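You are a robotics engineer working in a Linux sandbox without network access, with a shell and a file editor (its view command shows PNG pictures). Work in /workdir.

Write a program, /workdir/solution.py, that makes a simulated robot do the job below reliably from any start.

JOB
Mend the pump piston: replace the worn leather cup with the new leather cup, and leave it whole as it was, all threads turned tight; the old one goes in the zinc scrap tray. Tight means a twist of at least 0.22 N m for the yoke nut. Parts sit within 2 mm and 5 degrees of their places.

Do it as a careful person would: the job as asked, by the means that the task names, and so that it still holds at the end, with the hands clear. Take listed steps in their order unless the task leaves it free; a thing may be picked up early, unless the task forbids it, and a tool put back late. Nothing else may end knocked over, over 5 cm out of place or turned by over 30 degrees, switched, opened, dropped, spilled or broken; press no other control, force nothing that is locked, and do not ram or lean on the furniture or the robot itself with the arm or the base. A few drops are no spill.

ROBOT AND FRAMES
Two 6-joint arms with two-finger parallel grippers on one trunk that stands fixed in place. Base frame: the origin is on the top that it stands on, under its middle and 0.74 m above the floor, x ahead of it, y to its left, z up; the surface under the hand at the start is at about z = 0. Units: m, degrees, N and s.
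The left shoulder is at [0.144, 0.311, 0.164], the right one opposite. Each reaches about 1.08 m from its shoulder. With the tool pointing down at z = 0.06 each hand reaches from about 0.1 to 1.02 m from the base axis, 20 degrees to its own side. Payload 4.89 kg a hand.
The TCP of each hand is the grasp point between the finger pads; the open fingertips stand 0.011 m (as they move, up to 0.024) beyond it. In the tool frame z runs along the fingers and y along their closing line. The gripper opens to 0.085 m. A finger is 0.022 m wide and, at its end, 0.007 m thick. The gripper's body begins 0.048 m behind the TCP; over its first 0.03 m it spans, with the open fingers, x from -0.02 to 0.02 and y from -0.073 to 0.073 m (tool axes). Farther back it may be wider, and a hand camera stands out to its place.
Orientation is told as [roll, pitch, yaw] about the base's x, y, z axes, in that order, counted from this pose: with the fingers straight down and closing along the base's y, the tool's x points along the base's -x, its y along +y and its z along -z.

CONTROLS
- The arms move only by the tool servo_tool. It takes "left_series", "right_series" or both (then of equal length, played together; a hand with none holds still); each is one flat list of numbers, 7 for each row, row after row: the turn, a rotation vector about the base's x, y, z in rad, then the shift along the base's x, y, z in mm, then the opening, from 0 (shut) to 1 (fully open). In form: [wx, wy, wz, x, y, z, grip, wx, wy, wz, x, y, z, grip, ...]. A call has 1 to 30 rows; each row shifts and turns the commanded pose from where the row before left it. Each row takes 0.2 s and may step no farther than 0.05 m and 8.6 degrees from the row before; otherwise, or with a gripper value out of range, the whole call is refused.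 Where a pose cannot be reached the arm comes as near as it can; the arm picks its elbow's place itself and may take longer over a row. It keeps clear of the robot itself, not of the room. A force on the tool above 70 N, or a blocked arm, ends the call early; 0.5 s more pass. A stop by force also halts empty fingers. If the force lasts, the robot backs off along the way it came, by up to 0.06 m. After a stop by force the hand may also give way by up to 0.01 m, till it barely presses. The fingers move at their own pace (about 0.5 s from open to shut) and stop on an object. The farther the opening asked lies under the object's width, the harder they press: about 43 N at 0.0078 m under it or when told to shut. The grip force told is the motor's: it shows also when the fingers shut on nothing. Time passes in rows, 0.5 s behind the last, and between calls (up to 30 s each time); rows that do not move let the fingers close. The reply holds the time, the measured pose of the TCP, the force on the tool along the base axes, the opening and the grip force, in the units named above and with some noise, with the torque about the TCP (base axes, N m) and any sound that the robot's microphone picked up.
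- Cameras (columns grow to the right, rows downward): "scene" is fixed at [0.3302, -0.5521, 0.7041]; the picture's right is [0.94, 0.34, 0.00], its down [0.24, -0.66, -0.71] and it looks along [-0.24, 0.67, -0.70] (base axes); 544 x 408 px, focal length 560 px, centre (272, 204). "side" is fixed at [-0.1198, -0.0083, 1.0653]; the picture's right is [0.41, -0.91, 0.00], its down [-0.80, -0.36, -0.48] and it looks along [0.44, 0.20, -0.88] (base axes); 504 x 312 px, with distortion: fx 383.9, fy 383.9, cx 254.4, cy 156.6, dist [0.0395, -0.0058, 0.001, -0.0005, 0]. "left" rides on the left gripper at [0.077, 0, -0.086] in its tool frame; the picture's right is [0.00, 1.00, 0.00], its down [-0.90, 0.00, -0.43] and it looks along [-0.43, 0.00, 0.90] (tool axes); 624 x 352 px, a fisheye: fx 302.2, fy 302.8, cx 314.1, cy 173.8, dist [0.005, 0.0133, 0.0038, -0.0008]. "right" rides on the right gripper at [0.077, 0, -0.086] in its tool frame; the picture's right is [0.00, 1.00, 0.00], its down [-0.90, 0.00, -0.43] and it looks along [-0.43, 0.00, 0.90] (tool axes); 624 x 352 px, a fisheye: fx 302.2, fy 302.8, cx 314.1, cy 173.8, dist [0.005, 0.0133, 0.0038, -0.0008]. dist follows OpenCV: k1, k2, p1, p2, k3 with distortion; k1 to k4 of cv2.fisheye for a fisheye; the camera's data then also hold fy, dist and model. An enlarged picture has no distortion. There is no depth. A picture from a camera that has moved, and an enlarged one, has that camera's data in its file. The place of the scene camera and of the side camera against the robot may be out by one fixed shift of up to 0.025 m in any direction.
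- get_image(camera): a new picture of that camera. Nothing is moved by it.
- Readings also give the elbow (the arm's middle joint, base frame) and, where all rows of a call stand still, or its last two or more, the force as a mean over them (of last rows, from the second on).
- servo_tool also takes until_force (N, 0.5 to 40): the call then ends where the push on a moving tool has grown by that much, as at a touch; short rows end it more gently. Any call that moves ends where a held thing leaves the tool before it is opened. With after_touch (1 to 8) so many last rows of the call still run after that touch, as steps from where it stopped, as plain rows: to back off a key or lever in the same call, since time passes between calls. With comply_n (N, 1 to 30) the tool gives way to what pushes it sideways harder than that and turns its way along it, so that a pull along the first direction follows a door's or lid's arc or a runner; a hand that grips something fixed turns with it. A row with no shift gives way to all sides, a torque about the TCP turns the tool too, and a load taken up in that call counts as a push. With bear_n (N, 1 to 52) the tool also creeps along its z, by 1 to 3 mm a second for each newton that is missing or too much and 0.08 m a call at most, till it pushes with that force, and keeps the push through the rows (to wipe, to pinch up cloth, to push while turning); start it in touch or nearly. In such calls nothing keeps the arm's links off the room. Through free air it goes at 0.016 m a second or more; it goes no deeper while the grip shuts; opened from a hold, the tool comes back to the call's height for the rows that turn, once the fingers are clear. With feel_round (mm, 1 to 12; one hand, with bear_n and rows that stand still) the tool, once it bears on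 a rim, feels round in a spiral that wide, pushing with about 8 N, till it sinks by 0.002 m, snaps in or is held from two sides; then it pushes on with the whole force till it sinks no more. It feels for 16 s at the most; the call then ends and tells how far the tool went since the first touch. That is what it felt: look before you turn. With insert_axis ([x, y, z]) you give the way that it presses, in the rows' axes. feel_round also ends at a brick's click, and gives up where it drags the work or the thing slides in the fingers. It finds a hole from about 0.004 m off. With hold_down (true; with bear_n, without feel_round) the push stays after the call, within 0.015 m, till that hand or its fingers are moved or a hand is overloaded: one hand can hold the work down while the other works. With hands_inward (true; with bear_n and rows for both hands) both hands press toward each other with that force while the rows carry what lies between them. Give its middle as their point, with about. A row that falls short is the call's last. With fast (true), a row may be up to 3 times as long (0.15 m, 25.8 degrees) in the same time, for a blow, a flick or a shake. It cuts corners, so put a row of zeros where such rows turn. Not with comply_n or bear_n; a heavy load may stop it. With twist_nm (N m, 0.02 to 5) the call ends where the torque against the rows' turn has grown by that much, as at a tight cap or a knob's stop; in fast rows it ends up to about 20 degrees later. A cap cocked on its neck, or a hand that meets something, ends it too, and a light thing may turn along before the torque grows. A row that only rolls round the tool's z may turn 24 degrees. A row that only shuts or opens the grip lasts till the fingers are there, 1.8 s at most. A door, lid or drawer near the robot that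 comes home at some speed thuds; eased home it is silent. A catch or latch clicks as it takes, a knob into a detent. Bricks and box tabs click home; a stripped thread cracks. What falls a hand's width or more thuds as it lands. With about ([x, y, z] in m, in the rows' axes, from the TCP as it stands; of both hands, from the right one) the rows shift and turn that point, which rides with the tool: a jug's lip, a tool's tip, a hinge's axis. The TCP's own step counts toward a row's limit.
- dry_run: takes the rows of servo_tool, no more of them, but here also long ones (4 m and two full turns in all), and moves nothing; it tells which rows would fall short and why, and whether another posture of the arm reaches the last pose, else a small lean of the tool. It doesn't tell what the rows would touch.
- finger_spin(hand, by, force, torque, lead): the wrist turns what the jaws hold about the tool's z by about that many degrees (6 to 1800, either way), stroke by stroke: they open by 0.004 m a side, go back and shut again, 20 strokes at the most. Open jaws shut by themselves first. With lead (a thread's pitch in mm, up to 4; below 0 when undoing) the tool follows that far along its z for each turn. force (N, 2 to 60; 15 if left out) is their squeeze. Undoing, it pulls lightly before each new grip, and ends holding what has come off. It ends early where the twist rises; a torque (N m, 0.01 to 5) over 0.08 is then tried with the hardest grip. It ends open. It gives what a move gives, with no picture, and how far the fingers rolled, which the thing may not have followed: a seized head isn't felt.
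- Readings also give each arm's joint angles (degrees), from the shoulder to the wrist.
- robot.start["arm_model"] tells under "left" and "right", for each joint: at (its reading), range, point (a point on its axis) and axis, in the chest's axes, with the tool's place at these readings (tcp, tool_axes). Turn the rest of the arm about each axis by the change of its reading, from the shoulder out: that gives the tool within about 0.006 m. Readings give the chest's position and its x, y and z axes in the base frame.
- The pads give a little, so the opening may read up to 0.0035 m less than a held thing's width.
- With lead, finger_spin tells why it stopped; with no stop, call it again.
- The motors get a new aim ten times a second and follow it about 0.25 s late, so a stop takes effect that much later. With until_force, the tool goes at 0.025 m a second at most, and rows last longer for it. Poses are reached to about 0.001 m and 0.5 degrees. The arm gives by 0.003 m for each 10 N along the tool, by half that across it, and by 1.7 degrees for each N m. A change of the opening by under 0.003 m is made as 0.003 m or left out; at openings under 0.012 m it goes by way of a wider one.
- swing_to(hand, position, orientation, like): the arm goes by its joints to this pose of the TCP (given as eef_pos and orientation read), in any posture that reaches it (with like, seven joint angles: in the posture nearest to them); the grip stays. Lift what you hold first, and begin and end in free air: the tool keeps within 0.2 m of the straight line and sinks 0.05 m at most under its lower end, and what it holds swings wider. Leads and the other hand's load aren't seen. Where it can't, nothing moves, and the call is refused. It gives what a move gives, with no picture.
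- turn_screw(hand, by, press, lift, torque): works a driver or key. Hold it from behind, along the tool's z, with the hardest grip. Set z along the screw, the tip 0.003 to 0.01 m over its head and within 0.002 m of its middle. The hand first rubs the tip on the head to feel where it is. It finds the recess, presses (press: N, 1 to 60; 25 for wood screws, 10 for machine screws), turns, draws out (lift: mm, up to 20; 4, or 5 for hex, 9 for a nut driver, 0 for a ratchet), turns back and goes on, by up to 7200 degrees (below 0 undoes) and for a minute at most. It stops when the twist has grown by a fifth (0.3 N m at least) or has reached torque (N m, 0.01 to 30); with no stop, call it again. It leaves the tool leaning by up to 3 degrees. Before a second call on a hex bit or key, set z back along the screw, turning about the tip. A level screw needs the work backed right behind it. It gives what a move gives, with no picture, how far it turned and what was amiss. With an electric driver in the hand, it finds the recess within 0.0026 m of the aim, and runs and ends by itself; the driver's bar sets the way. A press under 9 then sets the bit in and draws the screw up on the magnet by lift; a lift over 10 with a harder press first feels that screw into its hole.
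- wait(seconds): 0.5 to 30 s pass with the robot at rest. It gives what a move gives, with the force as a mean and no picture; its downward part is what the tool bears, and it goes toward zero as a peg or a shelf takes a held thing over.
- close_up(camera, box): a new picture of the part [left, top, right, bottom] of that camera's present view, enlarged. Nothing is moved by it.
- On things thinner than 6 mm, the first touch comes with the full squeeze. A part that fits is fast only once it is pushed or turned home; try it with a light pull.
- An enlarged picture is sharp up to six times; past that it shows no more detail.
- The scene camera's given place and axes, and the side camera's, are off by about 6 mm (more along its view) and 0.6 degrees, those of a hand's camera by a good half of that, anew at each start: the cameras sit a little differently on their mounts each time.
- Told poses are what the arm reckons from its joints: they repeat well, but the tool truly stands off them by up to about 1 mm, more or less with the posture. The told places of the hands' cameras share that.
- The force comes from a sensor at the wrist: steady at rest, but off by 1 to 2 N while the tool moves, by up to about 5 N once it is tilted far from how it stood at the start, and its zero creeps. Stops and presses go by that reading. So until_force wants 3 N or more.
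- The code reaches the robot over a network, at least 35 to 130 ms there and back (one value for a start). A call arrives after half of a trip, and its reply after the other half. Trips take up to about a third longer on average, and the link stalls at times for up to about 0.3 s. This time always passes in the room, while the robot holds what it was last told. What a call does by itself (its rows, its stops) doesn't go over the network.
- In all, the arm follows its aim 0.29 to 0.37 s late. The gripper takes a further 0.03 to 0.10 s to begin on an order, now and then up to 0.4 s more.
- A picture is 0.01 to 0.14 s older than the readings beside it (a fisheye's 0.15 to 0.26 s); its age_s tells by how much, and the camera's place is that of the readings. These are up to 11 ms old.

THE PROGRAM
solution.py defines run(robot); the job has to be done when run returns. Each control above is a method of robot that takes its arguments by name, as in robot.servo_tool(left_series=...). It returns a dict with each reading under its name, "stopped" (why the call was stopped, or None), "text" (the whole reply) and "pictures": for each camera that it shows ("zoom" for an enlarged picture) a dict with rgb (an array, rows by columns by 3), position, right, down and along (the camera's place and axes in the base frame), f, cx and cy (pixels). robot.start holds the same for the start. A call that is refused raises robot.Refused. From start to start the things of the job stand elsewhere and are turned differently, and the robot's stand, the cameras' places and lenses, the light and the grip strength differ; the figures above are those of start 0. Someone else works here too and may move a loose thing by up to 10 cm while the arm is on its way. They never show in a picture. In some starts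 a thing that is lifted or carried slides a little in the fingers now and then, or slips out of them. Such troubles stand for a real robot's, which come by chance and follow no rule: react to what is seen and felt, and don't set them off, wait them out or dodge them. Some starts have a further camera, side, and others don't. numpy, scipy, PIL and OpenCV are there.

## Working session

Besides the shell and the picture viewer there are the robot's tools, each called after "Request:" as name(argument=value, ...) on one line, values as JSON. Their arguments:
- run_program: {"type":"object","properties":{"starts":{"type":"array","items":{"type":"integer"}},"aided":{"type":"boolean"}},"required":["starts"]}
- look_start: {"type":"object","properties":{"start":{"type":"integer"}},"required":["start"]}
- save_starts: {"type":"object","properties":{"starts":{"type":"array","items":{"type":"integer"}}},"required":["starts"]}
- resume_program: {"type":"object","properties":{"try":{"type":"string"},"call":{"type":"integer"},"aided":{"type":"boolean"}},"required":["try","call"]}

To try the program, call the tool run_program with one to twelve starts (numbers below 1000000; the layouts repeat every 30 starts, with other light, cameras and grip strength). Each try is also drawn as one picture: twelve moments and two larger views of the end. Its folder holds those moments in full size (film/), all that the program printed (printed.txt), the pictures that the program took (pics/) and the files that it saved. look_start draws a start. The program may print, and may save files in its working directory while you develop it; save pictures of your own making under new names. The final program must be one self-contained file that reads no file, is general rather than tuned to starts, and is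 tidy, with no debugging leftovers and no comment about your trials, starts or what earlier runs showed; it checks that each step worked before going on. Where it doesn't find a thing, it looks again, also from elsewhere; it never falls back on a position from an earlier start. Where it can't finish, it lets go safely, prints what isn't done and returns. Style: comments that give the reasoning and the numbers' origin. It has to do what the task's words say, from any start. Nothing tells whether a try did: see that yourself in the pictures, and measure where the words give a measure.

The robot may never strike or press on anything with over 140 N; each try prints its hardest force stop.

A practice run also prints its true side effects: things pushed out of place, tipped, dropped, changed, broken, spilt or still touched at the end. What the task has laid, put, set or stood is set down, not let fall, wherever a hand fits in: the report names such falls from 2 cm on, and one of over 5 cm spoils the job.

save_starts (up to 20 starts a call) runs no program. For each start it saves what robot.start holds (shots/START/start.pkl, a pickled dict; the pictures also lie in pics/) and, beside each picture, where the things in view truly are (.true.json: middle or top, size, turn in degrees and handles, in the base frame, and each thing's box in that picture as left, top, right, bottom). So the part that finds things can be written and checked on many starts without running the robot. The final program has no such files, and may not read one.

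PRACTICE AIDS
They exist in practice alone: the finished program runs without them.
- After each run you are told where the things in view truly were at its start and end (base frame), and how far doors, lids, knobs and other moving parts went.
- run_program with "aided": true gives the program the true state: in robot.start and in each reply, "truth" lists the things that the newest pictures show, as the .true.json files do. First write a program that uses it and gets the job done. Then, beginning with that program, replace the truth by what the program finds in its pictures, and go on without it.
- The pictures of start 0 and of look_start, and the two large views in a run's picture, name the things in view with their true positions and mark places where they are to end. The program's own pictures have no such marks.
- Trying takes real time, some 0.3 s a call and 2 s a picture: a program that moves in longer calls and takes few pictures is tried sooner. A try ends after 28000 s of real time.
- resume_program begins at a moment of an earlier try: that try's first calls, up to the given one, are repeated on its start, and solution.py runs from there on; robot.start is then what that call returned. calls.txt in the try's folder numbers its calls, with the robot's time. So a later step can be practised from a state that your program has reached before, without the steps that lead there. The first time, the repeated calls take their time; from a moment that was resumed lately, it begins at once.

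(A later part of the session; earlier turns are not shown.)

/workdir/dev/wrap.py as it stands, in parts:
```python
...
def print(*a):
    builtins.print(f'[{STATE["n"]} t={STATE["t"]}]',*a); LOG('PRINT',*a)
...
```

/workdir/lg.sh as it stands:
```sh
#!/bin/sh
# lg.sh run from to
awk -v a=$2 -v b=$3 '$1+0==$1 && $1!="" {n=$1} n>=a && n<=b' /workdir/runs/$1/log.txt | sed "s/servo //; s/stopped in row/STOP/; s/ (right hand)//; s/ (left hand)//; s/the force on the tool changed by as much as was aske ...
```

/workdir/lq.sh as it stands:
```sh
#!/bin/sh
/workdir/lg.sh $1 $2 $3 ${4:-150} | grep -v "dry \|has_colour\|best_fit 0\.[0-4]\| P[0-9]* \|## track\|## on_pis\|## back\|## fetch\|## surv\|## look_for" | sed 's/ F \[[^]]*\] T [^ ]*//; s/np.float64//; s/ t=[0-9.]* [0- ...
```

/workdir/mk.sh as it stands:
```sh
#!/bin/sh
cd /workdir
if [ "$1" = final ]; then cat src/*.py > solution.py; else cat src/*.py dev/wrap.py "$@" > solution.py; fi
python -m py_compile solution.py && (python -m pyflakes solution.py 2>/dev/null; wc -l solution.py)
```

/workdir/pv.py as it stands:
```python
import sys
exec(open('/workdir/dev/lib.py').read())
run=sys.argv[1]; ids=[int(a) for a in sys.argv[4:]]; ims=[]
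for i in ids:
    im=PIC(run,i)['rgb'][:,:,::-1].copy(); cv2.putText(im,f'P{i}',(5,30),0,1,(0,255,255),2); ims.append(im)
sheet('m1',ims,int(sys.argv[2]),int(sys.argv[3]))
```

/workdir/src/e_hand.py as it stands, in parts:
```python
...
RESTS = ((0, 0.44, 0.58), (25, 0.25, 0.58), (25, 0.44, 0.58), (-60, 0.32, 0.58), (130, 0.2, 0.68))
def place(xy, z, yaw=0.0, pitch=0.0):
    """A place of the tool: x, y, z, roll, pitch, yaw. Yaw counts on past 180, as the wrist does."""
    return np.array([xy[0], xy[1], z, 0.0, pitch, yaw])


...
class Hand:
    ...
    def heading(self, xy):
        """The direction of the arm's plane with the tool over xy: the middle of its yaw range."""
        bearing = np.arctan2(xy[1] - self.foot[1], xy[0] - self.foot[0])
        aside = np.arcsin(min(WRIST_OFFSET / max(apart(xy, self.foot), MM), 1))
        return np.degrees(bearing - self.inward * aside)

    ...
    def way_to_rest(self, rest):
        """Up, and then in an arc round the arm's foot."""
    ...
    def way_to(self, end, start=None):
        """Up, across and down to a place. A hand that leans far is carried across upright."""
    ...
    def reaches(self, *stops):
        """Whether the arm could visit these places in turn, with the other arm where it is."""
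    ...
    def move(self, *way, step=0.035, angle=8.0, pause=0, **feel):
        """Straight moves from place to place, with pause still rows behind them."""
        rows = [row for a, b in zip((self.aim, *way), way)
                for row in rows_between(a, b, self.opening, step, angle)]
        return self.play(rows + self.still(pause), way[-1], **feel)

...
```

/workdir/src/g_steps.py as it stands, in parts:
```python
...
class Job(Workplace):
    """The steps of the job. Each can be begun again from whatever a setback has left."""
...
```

```bash
cd /workdir && ./lq.sh 035_start60 379 955 150 | grep -v "choose None" | tail -34; grep -n "leaflet" runs/033_start60/printed.txt | head -3
```

```text
872 r g58 u4 -> [110.8,291.5,27.5] [0.1,29.9,-38.4] 58.1 0.1
873 r g24  -> [111.9,291.8,27.6] [0.0,30.0,-38.9] 35.7 27.8
874 r g24  -> [111.9,291.8,27.6] [0.0,30.0,-38.9] 35.7 27.8
875 r g24 u20 -> [111.0,292.2,66.6] [0.1,29.9,-38.9] 35.7 27.5
## put_aside
    choose (10800,[89.0,125.0,32.0,-0.0,20.0,-30.0],0.05,1.5,(130,0.2,0.68))
## set_down  
877 r g24  -> [89.9,124.1,76.6] [0.0,20.1,-30.2] 35.7 27.9
      TRUE yoke nut [0.082,0.129,0.063] 61.0 121 [0.036,0.089]
    look_in_hand (False,'[6.4,4.9,-2.3] [170.2,37.8,7.1]')
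879 r g24 u5 -> [89.5,124.8,38.0] [0.0,20.1,-30.2] 35.7 27.7
880 r g24 u4 -> [89.4,125.1,31.8] [0.0,20.1,-30.2] 35.7 28.1 STOP 5: force
881 r g49  -> [89.3,125.1,31.8] [0.0,20.1,-30.2] 48.6 0.0
882 r g49  -> [89.4,124.6,92.2] [0.0,20.1,-30.2] 48.6 0.1
      TRUE yoke nut [0.082,0.129,0.015] 60.0 113 [-0.009,0.039]
## find yoke nut
885 r g49  -> [200.4,149.9,165.5] [-0.1,0.0,-30.1] 48.6 0.2
886 l g47  -> [499.9,292.4,579.7] [-0.4,0.2,0.1] 47.5 0.0
888 r g85  -> [300.8,50.2,379.8] [0.4,19.9,0.3] 84.7 0.0
    best_fit 0.75 [98.6,119.9,23.8] [178.7,67.5,-31.7] tilt 113 n360
## pick_up yoke nut 
896 r g85  -> [200.5,149.9,164.9] [-0.1,0.0,0.2] 84.7 0.1
    choose (312,[87.0,126.0,30.0,-0.0,-10.0,-30.0],0.06,1.5,(0,0.44,0.58))
901 r g51  -> [87.5,125.9,95.1] [-0.3,-10.1,-30.0] 50.9 0.1
    best_fit 0.84 [98.3,119.2,22.3] [-178.1,67.5,-28.0] tilt 112 n1
903 r g51 u6 -> [87.1,125.9,28.3] [-0.3,-10.1,-30.0] 50.9 0.0
    best_fit 0.77 [98.2,119.6,22.3] [-178.9,67.6,-29.0] tilt 112 n1
905 r g51 u4 -> [87.2,125.8,28.4] [0.1,-9.8,-30.1] 50.9 0.1
906 r g24  -> [87.1,125.7,28.5] [0.1,-9.8,-30.1] 35.7 27.9
907 r g24  -> [87.1,125.7,28.5] [0.1,-9.8,-30.1] 35.7 27.4
908 r g24 u20 -> [87.2,125.7,68.5] [0.1,-9.8,-30.1] 35.7 27.5
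## put_aside
    choose (10800,[73.0,-117.0,26.0,-0.0,60.0,-30.0],0.1,1.5,(0,0.44,0.58))
## set_down  
```

```bash
cd /workdir && ./mk.sh
```

```text
1641 solution.py
```

Request:
run_program(starts=[67,68,72,78,90,77,65,66], aided=true)

```text
start 67: the program ran to its end; ended at 506 s after 286 calls; force stops 0; side effects: none; picture: runs/036_start67/film.png
truly, at the start (base frame, m): new leather cup middle [0.197, 0.35, 0.009], turned -146.0 degrees; spreader ring middle [0.2, 0.1, 0.076], turned -90.0 degrees; yoke nut middle [0.2, 0.1, 0.11], turned -90.0 degrees; worn leather cup middle [0.2, 0.1, 0.067], turned -90.0 degrees; scrap top [0.2, -0.15, 0.004], turned -90.0 degrees; tool box lid middle [0.519, 0.55, 0.167], turned to -0.0 degrees (shut 0.0, open 105.0); leaflet middle [0.487, 0.086, 0.133], turned -82.0 degrees; tool box middle [0.52, 0.55, 0.062], turned -92.0 degrees; pipe wrench middle [0.33, 0.57, 0.015], turned -84.0 degrees; lid middle [0.53, 1.06, 0.26], turned -105.0 degrees
truly, at the end (base frame, m): new leather cup middle [0.201, 0.1, 0.067], turned -145.0 degrees; spreader ring middle [0.2, 0.1, 0.076], turned 137.0 degrees; yoke nut middle [0.2, 0.1, 0.11], turned 95.0 degrees; worn leather cup middle [0.2, -0.151, 0.013], turned -90.0 degrees; scrap top [0.2, -0.15, 0.004], turned -90.0 degrees; leaflet middle [0.487, 0.086, 0.133], turned -82.0 degrees; zinc scrap tray middle [0.2, -0.15, 0.011], turned -90.0 degrees
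truly, parts that move: tool box lid turns from 0 (shut) to 105 (open) degrees: -0 at the start, -0 to -0 on the way, -0 at the end
[284 t=502.6] Done: new cup fitted, ring and nut back on and tight, worn cup in the tray.
cpu 80 robot 505.5

start 68: the program ran to its end; ended at 558 s after 287 calls; force stops 0; side effects: none; picture: runs/036_start68/film.png
truly, at the start (base frame, m): new leather cup middle [0.243, 0.08, 0.009], turned 77.0 degrees; spreader ring middle [0.2, -0.05, 0.076], turned -90.0 degrees; yoke nut middle [0.2, -0.05, 0.11], turned -90.0 degrees; worn leather cup middle [0.2, -0.05, 0.067], turned -90.0 degrees; scrap top [0.2, -0.3, 0.004], turned -90.0 degrees; wood varnish tin middle [0.36, -0.62, 0.059], turned -90.0 degrees; oil can middle [0.42, -0.41, 0.093], turned -75.0 degrees; wooden mallet middle [0.59, -0.5, 0.03], turned -86.0 degrees; leaflet middle [0.414, -0.051, 0.133], turned -90.0 degrees; tool box lid middle [0.519, 0.4, 0.167], turned to -0.0 degrees (shut 0.0, open 105.0)
truly, at the end (base frame, m): new leather cup middle [0.2, -0.05, 0.067], turned 77.0 degrees; spreader ring middle [0.2, -0.05, 0.076], turned -82.0 degrees; yoke nut middle [0.2, -0.05, 0.11], turned -82.0 degrees; worn leather cup middle [0.2, -0.302, 0.013], turned -141.0 degrees; scrap top [0.2, -0.3, 0.004], turned -90.0 degrees; leaflet middle [0.414, -0.051, 0.133], turned -90.0 degrees
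truly, parts that move: tool box lid turns from 0 (shut) to 105 (open) degrees: -0 at the start, -0 to -0 on the way, -0 at the end
[285 t=555.1] Done: new cup fitted, ring and nut back on and tight, worn cup in the tray.
cpu 80 robot 558.3

start 72: the program ran to its end; ended at 549 s after 288 calls; force stops 0; side effects: none; picture: runs/036_start72/film.png
truly, at the start (base frame, m): new leather cup middle [0.068, 0.13, 0.009], turned 60.0 degrees; spreader ring middle [0.2, 0.0, 0.076], turned -90.0 degrees; yoke nut middle [0.2, 0.0, 0.11], turned -90.0 degrees; worn leather cup middle [0.2, 0.0, 0.067], turned -90.0 degrees; scrap top [0.2, -0.25, 0.004], turned -90.0 degrees; leaflet middle [0.419, -0.019, 0.133], turned -97.0 degrees; oil can middle [0.42, -0.36, 0.093], turned -75.0 degrees; wooden mallet middle [0.59, -0.45, 0.03], turned -86.0 degrees; tool box lid middle [0.519, 0.45, 0.167], turned to -0.0 degrees (shut 0.0, open 105.0); wood varnish tin middle [0.36, -0.57, 0.059], turned -90.0 degrees
truly, at the end (base frame, m): new leather cup middle [0.2, 0.001, 0.067], turned 60.0 degrees; spreader ring middle [0.201, 0.0, 0.076], turned 84.0 degrees; yoke nut middle [0.2, 0.0, 0.11], turned -79.0 degrees; worn leather cup middle [0.201, -0.249, 0.013], turned -89.0 degrees; scrap top [0.2, -0.25, 0.004], turned -90.0 degrees; leaflet middle [0.419, -0.019, 0.133], turned -97.0 degrees
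truly, parts that move: tool box lid turns from 0 (shut) to 105 (open) degrees: -0 at the start, -0 to -0 on the way, -0 at the end
[286 t=545.8] Done: new cup fitted, ring and nut back on and tight, worn cup in the tray.
cpu 77 robot 549.1

start 78: the program ran to its end; ended at 561 s after 296 calls; force stops 0; side effects: none; picture: runs/036_start78/film.png
truly, at the start (base frame, m): new leather cup middle [0.093, 0.05, 0.009], turned 86.0 degrees; spreader ring middle [0.2, -0.05, 0.076], turned -90.0 degrees; yoke nut middle [0.2, -0.05, 0.11], turned -90.0 degrees; worn leather cup middle [0.2, -0.05, 0.067], turned -90.0 degrees; scrap top [0.2, -0.3, 0.004], turned -90.0 degrees; leaflet middle [0.452, -0.054, 0.133], turned -106.0 degrees; wood varnish tin middle [0.36, -0.62, 0.059], turned -90.0 degrees; oil can middle [0.42, -0.41, 0.093], turned -75.0 degrees; wooden mallet middle [0.59, -0.5, 0.03], turned -86.0 degrees; tool box lid middle [0.519, 0.4, 0.167], turned to -0.0 degrees (shut 0.0, open 105.0)
truly, at the end (base frame, m): new leather cup middle [0.201, -0.05, 0.067], turned 87.0 degrees; spreader ring middle [0.2, -0.049, 0.076], turned -85.0 degrees; yoke nut middle [0.2, -0.05, 0.11], turned -86.0 degrees; worn leather cup middle [0.209, -0.302, 0.013], turned -139.0 degrees; scrap top [0.2, -0.3, 0.004], turned -90.0 degrees; leaflet middle [0.452, -0.054, 0.133], turned -106.0 degrees
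truly, parts that move: tool box lid turns from 0 (shut) to 105 (open) degrees: -0 at the start, -0 to -0 on the way, -0 at the end
[138 t=260.7] Setback: something is in the way of the worn leather cup.
[294 t=557.6] Done: new cup fitted, ring and nut back on and tight, worn cup in the tray.
cpu 85 robot 560.6

start 90: the program ran to its end; ended at 518 s after 265 calls; force stops 0; side effects: none; picture: runs/036_start90/film.png
truly, at the start (base frame, m): new leather cup middle [0.08, 0.118, 0.009], turned 179.0 degrees; spreader ring middle [0.2, 0.15, 0.076], turned -90.0 degrees; yoke nut middle [0.2, 0.15, 0.11], turned -90.0 degrees; worn leather cup middle [0.2, 0.15, 0.067], turned -90.0 degrees; scrap top [0.2, -0.1, 0.004], turned -90.0 degrees; tool box lid middle [0.519, 0.6, 0.167], turned to -0.0 degrees (shut 0.0, open 105.0); leaflet middle [0.41, 0.151, 0.133], turned -90.0 degrees; tool box middle [0.52, 0.6, 0.062], turned -92.0 degrees; pipe wrench middle [0.33, 0.62, 0.015], turned -84.0 degrees
truly, at the end (base frame, m): new leather cup middle [0.201, 0.15, 0.066], turned 124.0 degrees; spreader ring middle [0.2, 0.15, 0.076], turned -149.0 degrees; yoke nut middle [0.2, 0.15, 0.11], turned 73.0 degrees; worn leather cup middle [0.2, -0.101, 0.013], turned -91.0 degrees; scrap top [0.2, -0.1, 0.004], turned -90.0 degrees; leaflet middle [0.41, 0.151, 0.133], turned -90.0 degrees; zinc scrap tray middle [0.2, -0.1, 0.011], turned -90.0 degrees
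truly, parts that move: tool box lid turns from 0 (shut) to 105 (open) degrees: -0 at the start, -0 to -0 on the way, -0 at the end
[263 t=514.9] Done: new cup fitted, ring and nut back on and tight, worn cup in the tray.
cpu 79 robot 517.8

start 77: the program ran to its end; ended at 519 s after 267 calls; force stops 0; side effects: none; picture: runs/036_start77/film.png
truly, at the start (base frame, m): new leather cup middle [0.276, 0.159, 0.009], turned -96.0 degrees; spreader ring middle [0.2, 0.0, 0.076], turned -90.0 degrees; yoke nut middle [0.2, 0.0, 0.11], turned -90.0 degrees; worn leather cup middle [0.2, 0.0, 0.067], turned -90.0 degrees; scrap top [0.2, -0.25, 0.004], turned -90.0 degrees; tool box lid middle [0.519, 0.45, 0.167], turned to -0.0 degrees (shut 0.0, open 105.0); oil can middle [0.42, -0.36, 0.093], turned -75.0 degrees; leaflet middle [0.517, -0.029, 0.133], turned -91.0 degrees; tool box middle [0.52, 0.45, 0.062], turned -92.0 degrees; wooden mallet middle [0.59, -0.45, 0.03], turned -86.0 degrees; pipe wrench middle [0.33, 0.47, 0.015], turned -84.0 degrees
truly, at the end (base frame, m): new leather cup middle [0.2, 0.001, 0.067], turned -96.0 degrees; spreader ring middle [0.2, 0.0, 0.076], turned -120.0 degrees; yoke nut middle [0.2, 0.0, 0.11], turned -87.0 degrees; worn leather cup middle [0.2, -0.25, 0.013], turned -91.0 degrees; scrap top [0.2, -0.25, 0.004], turned -90.0 degrees; leaflet middle [0.517, -0.029, 0.133], turned -91.0 degrees
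truly, parts that move: tool box lid turns from 0 (shut) to 105 (open) degrees: -0 at the start, -0 to -0 on the way, -0 at the end
[265 t=516.0] Done: new cup fitted, ring and nut back on and tight, worn cup in the tray.
cpu 79 robot 519.0

start 65: the program ran to its end; ended at 532 s after 266 calls; force stops 0; side effects: none; picture: runs/036_start65/film.png
truly, at the start (base frame, m): new leather cup middle [0.174, 0.101, 0.009], turned -115.0 degrees; spreader ring middle [0.3, 0.1, 0.076], turned -90.0 degrees; yoke nut middle [0.3, 0.1, 0.11], turned -90.0 degrees; worn leather cup middle [0.3, 0.1, 0.067], turned -90.0 degrees; scrap top [0.3, -0.15, 0.004], turned -90.0 degrees; tool box lid middle [0.619, 0.55, 0.167], turned to -0.0 degrees (shut 0.0, open 105.0); leaflet middle [0.55, 0.119, 0.133], turned -90.0 degrees; tool box middle [0.62, 0.55, 0.062], turned -92.0 degrees; pipe wrench middle [0.43, 0.57, 0.015], turned -84.0 degrees; oil can middle [0.52, -0.26, 0.093], turned -75.0 degrees; zinc scrap tray middle [0.3, -0.15, 0.011], turned -90.0 degrees
truly, at the end (base frame, m): new leather cup middle [0.3, 0.1, 0.067], turned -115.0 degrees; spreader ring middle [0.3, 0.101, 0.076], turned -124.0 degrees; yoke nut middle [0.3, 0.1, 0.11], turned -80.0 degrees; worn leather cup middle [0.3, -0.149, 0.013], turned -89.0 degrees; scrap top [0.3, -0.15, 0.004], turned -90.0 degrees; leaflet middle [0.55, 0.119, 0.133], turned -90.0 degrees; zinc scrap tray middle [0.3, -0.15, 0.011], turned -90.0 degrees
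truly, parts that move: tool box lid turns from 0 (shut) to 105 (open) degrees: -0 at the start, -0 to -0 on the way, -0 at the end
[264 t=528.1] Done: new cup fitted, ring and nut back on and tight, worn cup in the tray.
cpu 78 robot 531.5

start 66: the program ran to its end; ended at 505 s after 264 calls; force stops 0; side effects: none; picture: runs/036_start66/film.png
truly, at the start (base frame, m): new leather cup middle [0.206, 0.169, 0.009], turned -110.0 degrees; spreader ring middle [0.3, 0.0, 0.076], turned -90.0 degrees; yoke nut middle [0.3, 0.0, 0.11], turned -90.0 degrees; worn leather cup middle [0.3, 0.0, 0.067], turned -90.0 degrees; scrap top [0.3, -0.25, 0.004], turned -90.0 degrees; oil can middle [0.52, -0.36, 0.093], turned -75.0 degrees; tool box lid middle [0.619, 0.45, 0.167], turned to -0.0 degrees (shut 0.0, open 105.0); leaflet middle [0.613, -0.013, 0.133], turned -91.0 degrees; zinc scrap tray middle [0.3, -0.25, 0.011], turned -90.0 degrees
truly, at the end (base frame, m): new leather cup middle [0.3, -0.001, 0.067], turned -110.0 degrees; spreader ring middle [0.3, 0.0, 0.076], turned 155.0 degrees; yoke nut middle [0.3, 0.0, 0.11], turned 94.0 degrees; worn leather cup middle [0.3, -0.251, 0.013], turned -91.0 degrees; scrap top [0.3, -0.25, 0.004], turned -90.0 degrees; leaflet middle [0.613, -0.013, 0.133], turned -91.0 degrees
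truly, parts that move: tool box lid turns from 0 (shut) to 105 (open) degrees: -0 at the start, -0 to -0 on the way, -0 at the end
[262 t=501.9] Done: new cup fitted, ring and nut back on and tight, worn cup in the tray.
cpu 80 robot 504.9
```

```bash
cd /workdir; ./lg.sh 036_start78 118 175 190 | grep -v " dry \|has_col" | head -90
```

```text
118 P22  left [229,134,398,303]
      TRUE spreader ring [0.2,0.11,0.058] -90.0 0 [0.044,0.073]
    best_fit 0.74 [201.4,109.5,44.2] [-0.5,-0.3,-1.5] tilt 1 n13
    look_in_hand (True,'[0.1,-0.1,-39.8] [-0.4,-0.3,-1.8]')
119 l t=230.7 2 [-0.2,-0.2,-37.4] g20 u5 -> [201.1,109.8,46.8] [0.2,0.5,-0.2] F [0.4,0.5,-0.9] T -0.02 35.0 32.0
120 l t=232.3 6 [-0.1,-0.1,-15.0] g20 u4 -> [200.9,109.8,39.3] [0.3,0.3,-0.1] F [0.3,1.0,0.7] T 0.01 35.0 31.5 STOP 5: force
121 l t=233.6 1 [0.0,0.0,0.0] g48  -> [200.9,109.8,39.3] [0.3,0.4,0.0] F [0.3,0.5,0.2] T 0.03 48.3 0.0
122 l t=235.3 5 [0.0,0.0,60.0] g48  -> [200.9,110.0,99.3] [0.3,0.4,0.0] F [0.5,0.1,-0.1] T -0.03 48.3 0.1
123 P23  left [247,101,379,233]
      TRUE spreader ring [0.2,0.11,0.014] -90.0 0 [0.0,0.028]
    best_fit 0.84 [200.6,110.0,0.2] [0.0,0.0,-1.9] tilt 0 n1
#### STEP g after call 123
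## scrap_worn_cup
## track_down worn cup
    choose (12,[201.0,-301.0,26.0,0.0,0.0,-210.0],0.93,1.5,(0,0.44,0.58))
## lift_off worn cup 
126 l t=242.4 25 [-0.1,-160.1,65.7] g76  -> [201.1,-50.3,165.1] [0.3,0.2,-158.1] F [0.2,0.1,0.3] T 0.01 76.4 0.1
## on_piston worn cup
127 P24  left [244,96,382,233]
    best_fit 0.80 [200.7,-50.1,58.2] [0.1,-0.0,-0.3] tilt 0 n1
128 l t=243.9 2 [-0.1,0.0,-54.8] g76  -> [200.9,-50.2,110.0] [0.2,-0.3,-158.1] F [0.4,0.0,0.3] T 0.04 76.4 0.1
129 l t=245.8 1 [-0.0,-0.0,-29.9] g76 u6 -> [201.1,-50.0,80.3] [0.2,-0.3,-158.1] F [0.2,0.3,0.3] T 0.0 76.4 0.0
130 l t=247.5 1 [0.0,0.0,0.0] g50  -> [200.7,-50.1,81.0] [0.0,0.1,-158.0] F [0.3,0.3,1.0] T 0.0 53.6 8.3
131 l t=248.8 3 [0.0,0.0,0.0] g50  -> [200.7,-50.1,81.0] [0.0,0.1,-158.0] F [0.3,0.3,0.6] T 0.0 53.6 8.3
132 l t=251.7 2 [0.0,0.0,53.8] g50 u40 -> [201.0,-50.1,134.1] [0.0,0.1,-158.0] F [0.2,0.3,0.2] T 0.0 53.6 9.1
    choose (12,[201.0,-301.0,27.0,0.0,0.0,-210.0],0.84,1.5,(0,0.44,0.58))
134 l t=255.4 12 [0.4,-250.6,31.0] g50  -> [201.7,-300.8,165.2] [0.1,-0.2,150.0] F [0.0,0.4,-0.1] T 0.0 53.6 8.6
135 P25 get_image left 
      TRUE worn cup [0.201,-0.3,0.151] -142.0 0 [0.142,0.159]
    best_fit 0.61 [200.3,-300.6,-0.5] [0.0,0.0,-0.1] tilt 0 n36
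## set_down  
136 l t=258.5 5 [-0.1,0.0,-93.2] g50  -> [201.2,-300.7,72.1] [0.1,0.1,150.0] F [0.1,0.5,0.5] T 0.03 53.6 9.3
137 P26  left [218,137,409,328]
      TRUE worn cup [0.201,-0.3,0.057] -142.0 0 [0.049,0.066]
    best_fit 0.77 [199.9,-300.1,47.3] [0.2,-0.6,148.4] tilt 1 n13
    look_in_hand (True,'[1.5,0.1,-24.8] [0.1,-0.7,-1.6]')
138 l t=260.7 2 [0.1,-0.3,-36.1] g50 u5 -> [201.3,-301.0,49.7] [0.1,0.6,150.0] F [0.2,0.4,0.0] T 0.02 53.6 8.7 left hand out of reach,approached as far as the arm can: row 2 (row 2: the arm 
PRINT Setback: something is in the way of the worn cup.
## back_off
139 l t=266.0 4 [0.0,0.0,115.3] g50 u25 -> [200.8,-300.7,165.1] [0.1,0.6,150.0] F [0.3,0.3,-0.4] T -0.01 53.6 8.9
## put_aside
    choose (1200,[300.0,-10.0,25.0,0.0,0.0,-30.0],0.11,1.5,(0,0.44,0.58))
## set_down  
144 l t=273.8 29 [98.4,291.3,-94.9] g50  -> [299.9,-9.0,69.9] [0.0,-0.1,-30.0] F [0.4,0.4,0.0] T -0.01 53.6 9.2
145 P27  left [220,139,408,326]
      TRUE worn cup [0.299,-0.009,0.055] 38.0 0 [0.047,0.064]
    best_fit 0.74 [301.0,-9.4,45.4] [0.3,-0.3,-32.5] tilt 0 n13
    look_in_hand (True,'[1.1,0.2,-24.5] [0.3,-0.2,-2.5]')
146 l t=276.6 2 [0.2,-0.3,-38.6] g50 u5 -> [300.3,-8.9,31.0] [-0.5,0.1,-30.0] F [0.2,0.3,0.2] T 0.02 53.6 8.6
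147 l t=278.2 5 [-0.1,-0.2,-14.9] g50 u4 -> [300.4,-8.9,22.6] [-0.5,0.0,-30.0] F [0.0,0.3,0.0] T 0.0 53.6 8.5 STOP 5: force
148 l t=279.3 1 [0.0,0.0,0.0] g67  -> [300.4,-8.9,22.5] [-0.5,0.0,-30.0] F [0.5,0.4,0.5] T 0.0 66.9 0.1
149 l t=281.0 5 [0.0,0.0,60.0] g67  -> [300.1,-8.5,83.2] [-0.5,0.0,-30.0] F [0.4,0.0,-0.2] T -0.01 66.9 0.1
150 P28  left [241,102,388,249]
      TRUE worn cup [0.299,-0.009,0.009] 38.0 0 [0.0,0.017]
    best_fit 0.90 [300.4,-8.7,-0.1] [0.0,0.0,-32.5] tilt 0 n1
## scrap_worn_cup
## track_down worn cup
## pick_up worn cup 
    choose (258,[300.0,-9.0,22.0,0.0,0.0,-32.0],0.12,1.5,(0,0.44,0.58))
152 l t=283.5 3 [0.0,0.1,4.3] g72  -> [300.0,-8.9,87.5] [-0.1,0.0,-32.5] F [0.0,0.4,-0.2] T -0.01 73.0 0.0
153 P29  left [243,98,387,242]
    best_fit 0.90 [300.6,-9.0,0.1] [0.0,0.0,-32.5] tilt 0 n1
154 l t=287.6 4 [0.3,-0.3,-65.1] g72 u6 -> [300.0,-9.0,22.0] [-0.1,0.0,-32.5] F [0.2,0.7,0.2] T 0.02 73.0 0.1
155 P30  left [212,132,417,337]
    best_fit 0.82 [300.4,-8.9,-0.4] [0.0,0.0,-32.5] tilt 0 n1
156 l t=289.4 3 [-0.1,0.2,0.0] g72 u4 -> [300.0,-9.0,22.0] [-0.1,0.0,-32.5] F [0.2,0.5,0.3] T 0.01 73.0 0.0
157 l t=290.5 1 [0.0,0.0,0.0] g50  -> [299.9,-9.0,22.8] [-0.1,0.0,-32.5] F [-0.1,0.4,2.0] T -0.03 53.6 9.0
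158 l t=291.8 3 [0.0,0.0,0.0] g50  -> [300.0,-9.0,22.8] [-0.1,0.0,-32.5] F [0.0,0.8,3.0] T -0.04 53.6 8.9
159 l t=294.1 2 [0.0,0.0,40.0] g50 u20 -> [300.6,-9.4,62.6] [-0.1,0.0,-32.5] F [0.1,0.5,0.0] T 0.02 53.6 8.8
    choose (12,[201.0,-301.0,27.0,0.0,0.0,-210.0],0.85,1.5,(0,0.44,0.58))
162 l t=301.3 29 [-98.9,-291.9,102.9] g50  -> [201.8,-301.3,165.3] [0.1,0.1,150.1] F [0.7,0.8,-0.3] T 0.0 53.6 9.1
163 P31 get_image left 
      TRUE worn cup [0.201,-0.301,0.151] -139.0 0 [0.142,0.159]
    best_fit 0.53 [208.1,-301.7,0.0] [0.0,0.0,-2.1] tilt 0 n36
## set_down  
164 l t=304.3 5 [-0.1,0.1,-93.2] g50  -> [201.5,-300.7,71.8] [0.0,0.1,150.1] F [0.2,0.3,-0.2] T 0.0 53.6 8.9
165 P32  left [218,138,409,328]
      TRUE worn cup [0.201,-0.301,0.057] -139.0 0 [0.049,0.066]
    best_fit 0.79 [200.1,-300.1,47.0] [0.5,-1.0,146.1] tilt 1 n13
    look_in_hand (True,'[1.6,0.2,-24.8] [0.5,-1.1,-4.0]')
166 l t=307.0 2 [7.6,-1.4,-36.0] g50 u5 -> [209.5,-302.6,35.5] [-0.2,1.1,150.1] F [0.0,0.6,-0.4] T 0.01 53.6 8.8
167 l t=308.6 5 [-0.1,0.1,-14.9] g50 u4 -> [209.4,-302.3,26.7] [-0.2,1.1,150.1] F [0.7,0.4,0.5] T 0.0 53.6 9.4 STOP 5: force
168 l t=309.7 1 [0.0,0.0,0.0] g67  -> [209.4,-302.3,26.6] [-0.2,1.1,150.1] F [0.2,0.5,0.4] T 0.01 66.5 0.0
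169 l t=311.4 5 [0.0,0.0,60.0] g67  -> [208.9,-302.6,87.2] [-0.2,1.1,150.1] F [0.6,0.5,0.0] T 0.0 66.9 0.0
170 P33  left [241,103,387,249]
      TRUE worn cup [0.209,-0.302,0.013] -139.0 0 [0.004,0.021]
    best_fit 0.88 [209.3,-302.4,3.9] [0.0,0.0,146.1] tilt 0 n1
#### STEP g after call 170
## put_on new cup
## track_down new cup
```

```bash
cd /workdir && grep "^138 " runs/036_start78/log.txt | cut -c150-; for r in 036_start78 036_start68 036_start72 025_start18 025_start8 025_start12; do echo $r; awk '/## scrap_worn/{f=1} /## put_on/{f=0} f' runs/$r/log.txt | grep "dry\|choose" | cut -c1-170 | head -4; done; grep -h -A2 "get_image" runs/036_*/log.txt runs/025_*/log.txt | grep "n36$" | awk '{print $2,$3,$4}' | tr '\n' ';'
```

```text
d out of reach, approached as far as the arm can: row 2 (row 2: the arm would meet the other arm; short by 0.014 m and 0.0 degrees)
036_start78
124 dry left left hand would fall short: row 16, 17, 18, 19, 20, 21, 22 (row 16: the arm would meet the other arm; short by 0.017 m and 1.0 degrees; no clear postu
125 dry left every row is in reach
    choose (12, [201.0, -301.0, 26.0, 0.0, 0.0, -210.0], 0.93, 1.5, (0, 0.44, 0.58))
133 dry left every row is in reach
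036_start68
126 dry left left hand would fall short: row 18, 19, 20, 21 (row 18: the arm would meet the other arm; short by 0.025 m and 0.0 degrees; no clear posture reaches t
127 dry left left hand would fall short: row 12, 13, 14, 15, 16, 17, 18, 19, 20, 21 (row 12: the arm would meet the other arm; short by 0.005 m and 1.0 degrees; no
128 dry left left hand would fall short: row 14, 15, 16, 17, 18, 19, 20, 21 (row 14: the arm would meet the other arm; short by 0.016 m and 0.0 degrees; another po
129 dry left left hand would fall short: row 14, 15, 16, 17, 18, 19, 20, 21 (row 14: the arm would meet the other arm; short by 0.021 m and 2.0 degrees; no clear p
036_start72
127 dry left left hand would fall short: row 4, 5, 6, 7, 8, 9, 10, 11, 12, 13, 14 (row 4: the arm would meet the other arm; short by 0.003 m and 0.0 degrees; anoth
128 dry left left hand would fall short: row 10, 11, 12, 13, 14, 15, 16, 17, 18, 19, 20, 21 (row 10: the arm would meet the other arm; short by 0.013 m and 15.0 de
129 dry left left hand would fall short: row 10, 11, 12, 13, 14, 15, 16, 17, 18, 19, 20, 21, 22, 23, 24, 25 (row 10: the arm would meet the other arm; short by 0.0
130 dry left left hand would fall short: row 10, 11, 12, 13, 14, 15, 16, 17, 18, 19, 20, 21, 22, 23 (row 10: the arm would meet the other arm; short by 0.007 m and
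025_start18
125 dry left left hand would fall short: row 16, 17, 18, 19, 20, 21, 22 (row 16: the arm would meet the other arm; short by 0.017 m and 1.0 degrees; no clear postu
126 dry left left hand would fall short: row 21, 22, 23 (row 21: the arm would meet the other arm; short by 0.008 m and 0.0 degrees; no clear posture reaches the l
127 dry left every row is in reach
    choose (12, [198.0, -301.0, 26.0, 0.0, 0.0, -150.0], np.float64(1.06))
025_start8
125 dry left left hand would fall short: row 17, 18, 19, 20, 21, 22, 23, 24 (row 17: the arm would meet the other arm; short by 0.019 m and 4.0 degrees; another po
126 dry left left hand would fall short: row 15, 16, 17, 18, 19, 20, 21, 22, 23, 24 (row 15: the arm would meet the other arm; short by 0.028 m and 6.0 degrees; no
127 dry left left hand would fall short: row 16, 17, 18, 19, 20, 21, 22, 23, 24 (row 16: the arm would meet the other arm; short by 0.014 m and 1.0 degrees; anothe
128 dry left left hand would fall short: row 16, 17, 18, 19, 20, 21, 22, 23, 24 (row 16: the arm would meet the other arm; short by 0.02 m and 3.0 degrees; another
025_start12
125 dry left left hand would fall short: row 20, 21, 22, 23, 24 (row 20: the arm would meet the other arm; short by 0.008 m and 0.0 degrees; another posture of the
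126 dry left left hand would fall short: row 18, 19, 20, 21, 22, 23, 24 (row 18: the arm would meet the other arm; short by 0.016 m and 1.0 degrees; no clear postu
127 dry left left hand would fall short: row 18, 19, 20, 21, 22, 23, 24 (row 18: the arm would meet the other arm; short by 0.006 m and 0.0 degrees; no clear postu
128 dry left every row is in reach
0.79 [300.0, -153.2,;0.64 [300.4, -149.6,;0.57 [300.6, -152.4,;0.76 [303.4, -248.3,;0.63 [299.6, -250.4,;0.79 [300.2, -251.0,;0.79 [198.5, -153.9,;0.73 [200.0, -151.7,;0.73 [200.7, -150.0,;0.66 [201.4, -300.0,;0.54 [199.7, -301.8,;0.67 [195.7, -300.7,;0.82 [197.1, -248.7,;0.58 [200.6, -248.6,;0.83 [200.1, -251.6,;0.75 [207.7, -252.3,;0.67 [198.7, -249.3,;0.75 [197.8, -250.2,;0.63 [196.8, -302.2,;0.61 [200.3, -300.6,;0.53 [208.1, -301.7,;0.70 [200.3, -301.1,;0.67 [204.6, -100.6,;0.69 [200.4, -100.6,;0.71 [199.7, -102.2,;0.79 [196.7, -249.6,;0.63 [199.9, -249.7,;0.68 [200.4, -255.2,;0.65 [204.3, -300.4,;0.75 [199.7, -298.2,;0.66 [198.8, -301.3,;0.66 [204.7, -102.7,;0.72 [200.8, -100.9,;0.71 [200.4, -101.0,;0.72 [302.5, -247.3,;0.75 [300.3, -251.7,;0.69 [303.8, -250.4,;0.75 [302.3, -103.1,;0.61 [301.0, -101.8,;0.60 [301.4, -100.6,;0.66 [299.9, -100.9,;0.75 [250.2, -305.6,;0.68 [250.0, -298.6,;0.75 [250.8, -300.4,;0.73 [201.8, -149.5,;0.69 [200.5, -151.2,;0.68 [199.6, -149.7,;0.73 [203.6, -301.9,;0.60 [199.8, -301.0,;0.72 [199.4, -306.2,;
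```

```bash
cd /workdir && python pv.py 036_start78 2 624 25 31
```

```text
(no output)
```

View /workdir/pics/m1.png

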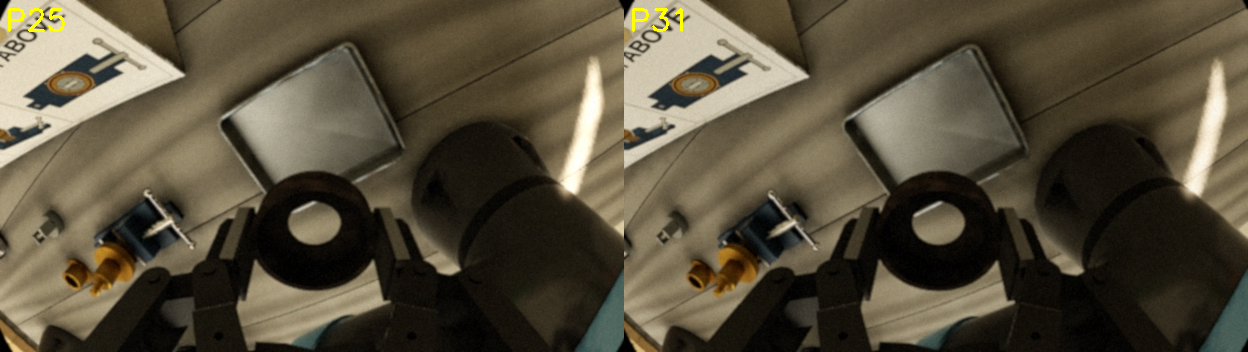

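```bash
cd /workdir && cat > dev/x.py <<'EOF'
def _run(robot):
    j=Job(robot); a,b=j.hand,j.idle
    b.move(*b.way_to_rest(RESTS[0])); a.move(*a.way_to(place((0.2,0.1),0.2,40))); a.axis=np.array([0.2,0.1,0])
    maps=[]
    for rest in RESTS:
        b.move(*b.way_to_rest(rest))
        maps.append([''.join(str(sum(a.reaches(place((x,y),0.03,a.heading((x,y))+w)) for w in (-135,-45,0,90))) for y in np.arange(0.56,0.13,-0.06)).replace('0','.') for x in np.arange(0.38,-0.11,-0.06)])
    builtins.print(RESTS)
    for r in zip(*maps): builtins.print('   '.join(r))
EOF
./mk.sh dev/x.py
```

```text
1650 solution.py
```

Request:
run_program(starts=[67], aided=true)

```text
start 67: the program ran to its end; ended at 119 s after 1448 calls; force stops 0; side effects: none; picture: runs/037_start67/film.png
truly, at the start (base frame, m): new leather cup middle [0.197, 0.35, 0.009], turned -146.0 degrees; spreader ring middle [0.2, 0.1, 0.076], turned -90.0 degrees; yoke nut middle [0.2, 0.1, 0.11], turned -90.0 degrees; worn leather cup middle [0.2, 0.1, 0.067], turned -90.0 degrees; scrap top [0.2, -0.15, 0.004], turned -90.0 degrees; tool box lid middle [0.519, 0.55, 0.167], turned to -0.0 degrees (shut 0.0, open 105.0); leaflet middle [0.487, 0.086, 0.133], turned -82.0 degrees; tool box middle [0.52, 0.55, 0.062], turned -92.0 degrees; pipe wrench middle [0.33, 0.57, 0.015], turned -84.0 degrees; lid middle [0.53, 1.06, 0.26], turned -105.0 degrees
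truly, at the end (base frame, m): new leather cup middle [0.197, 0.35, 0.009], turned -146.0 degrees; spreader ring middle [0.2, 0.1, 0.076], turned -90.0 degrees; yoke nut middle [0.2, 0.1, 0.11], turned -90.0 degrees; worn leather cup middle [0.2, 0.1, 0.067], turned -90.0 degrees; scrap top [0.2, -0.15, 0.004], turned -90.0 degrees; leaflet middle [0.487, 0.086, 0.133], turned -82.0 degrees; zinc scrap tray middle [0.2, -0.15, 0.011], turned -90.0 degrees
truly, parts that move: tool box lid turns from 0 (shut) to 105 (open) degrees: -0 at the start, -0 to -0 on the way, -0 at the end
((0, 0.44, 0.58), (25, 0.25, 0.58), (25, 0.44, 0.58), (-60, 0.32, 0.58), (130, 0.2, 0.68))
....4444   ....4444   ....4444   ....4444   ....4444
....4444   ....4444   ....4444   ....1444   ....4444
...44444   ...44444   ...44444   ......34   ...44444
....1144   ...13444   ...13444   .......4   ...13444
.......3   ......34   .....134   .......4   .....444
.......1   .......3   .......3   ......44   .....144
........   ........   ........   ......4.   .....34.
........   ........   ........   .....44.   ....144.
........   ........   ........   ......4.   .....44.
cpu 4 robot 101.0
```

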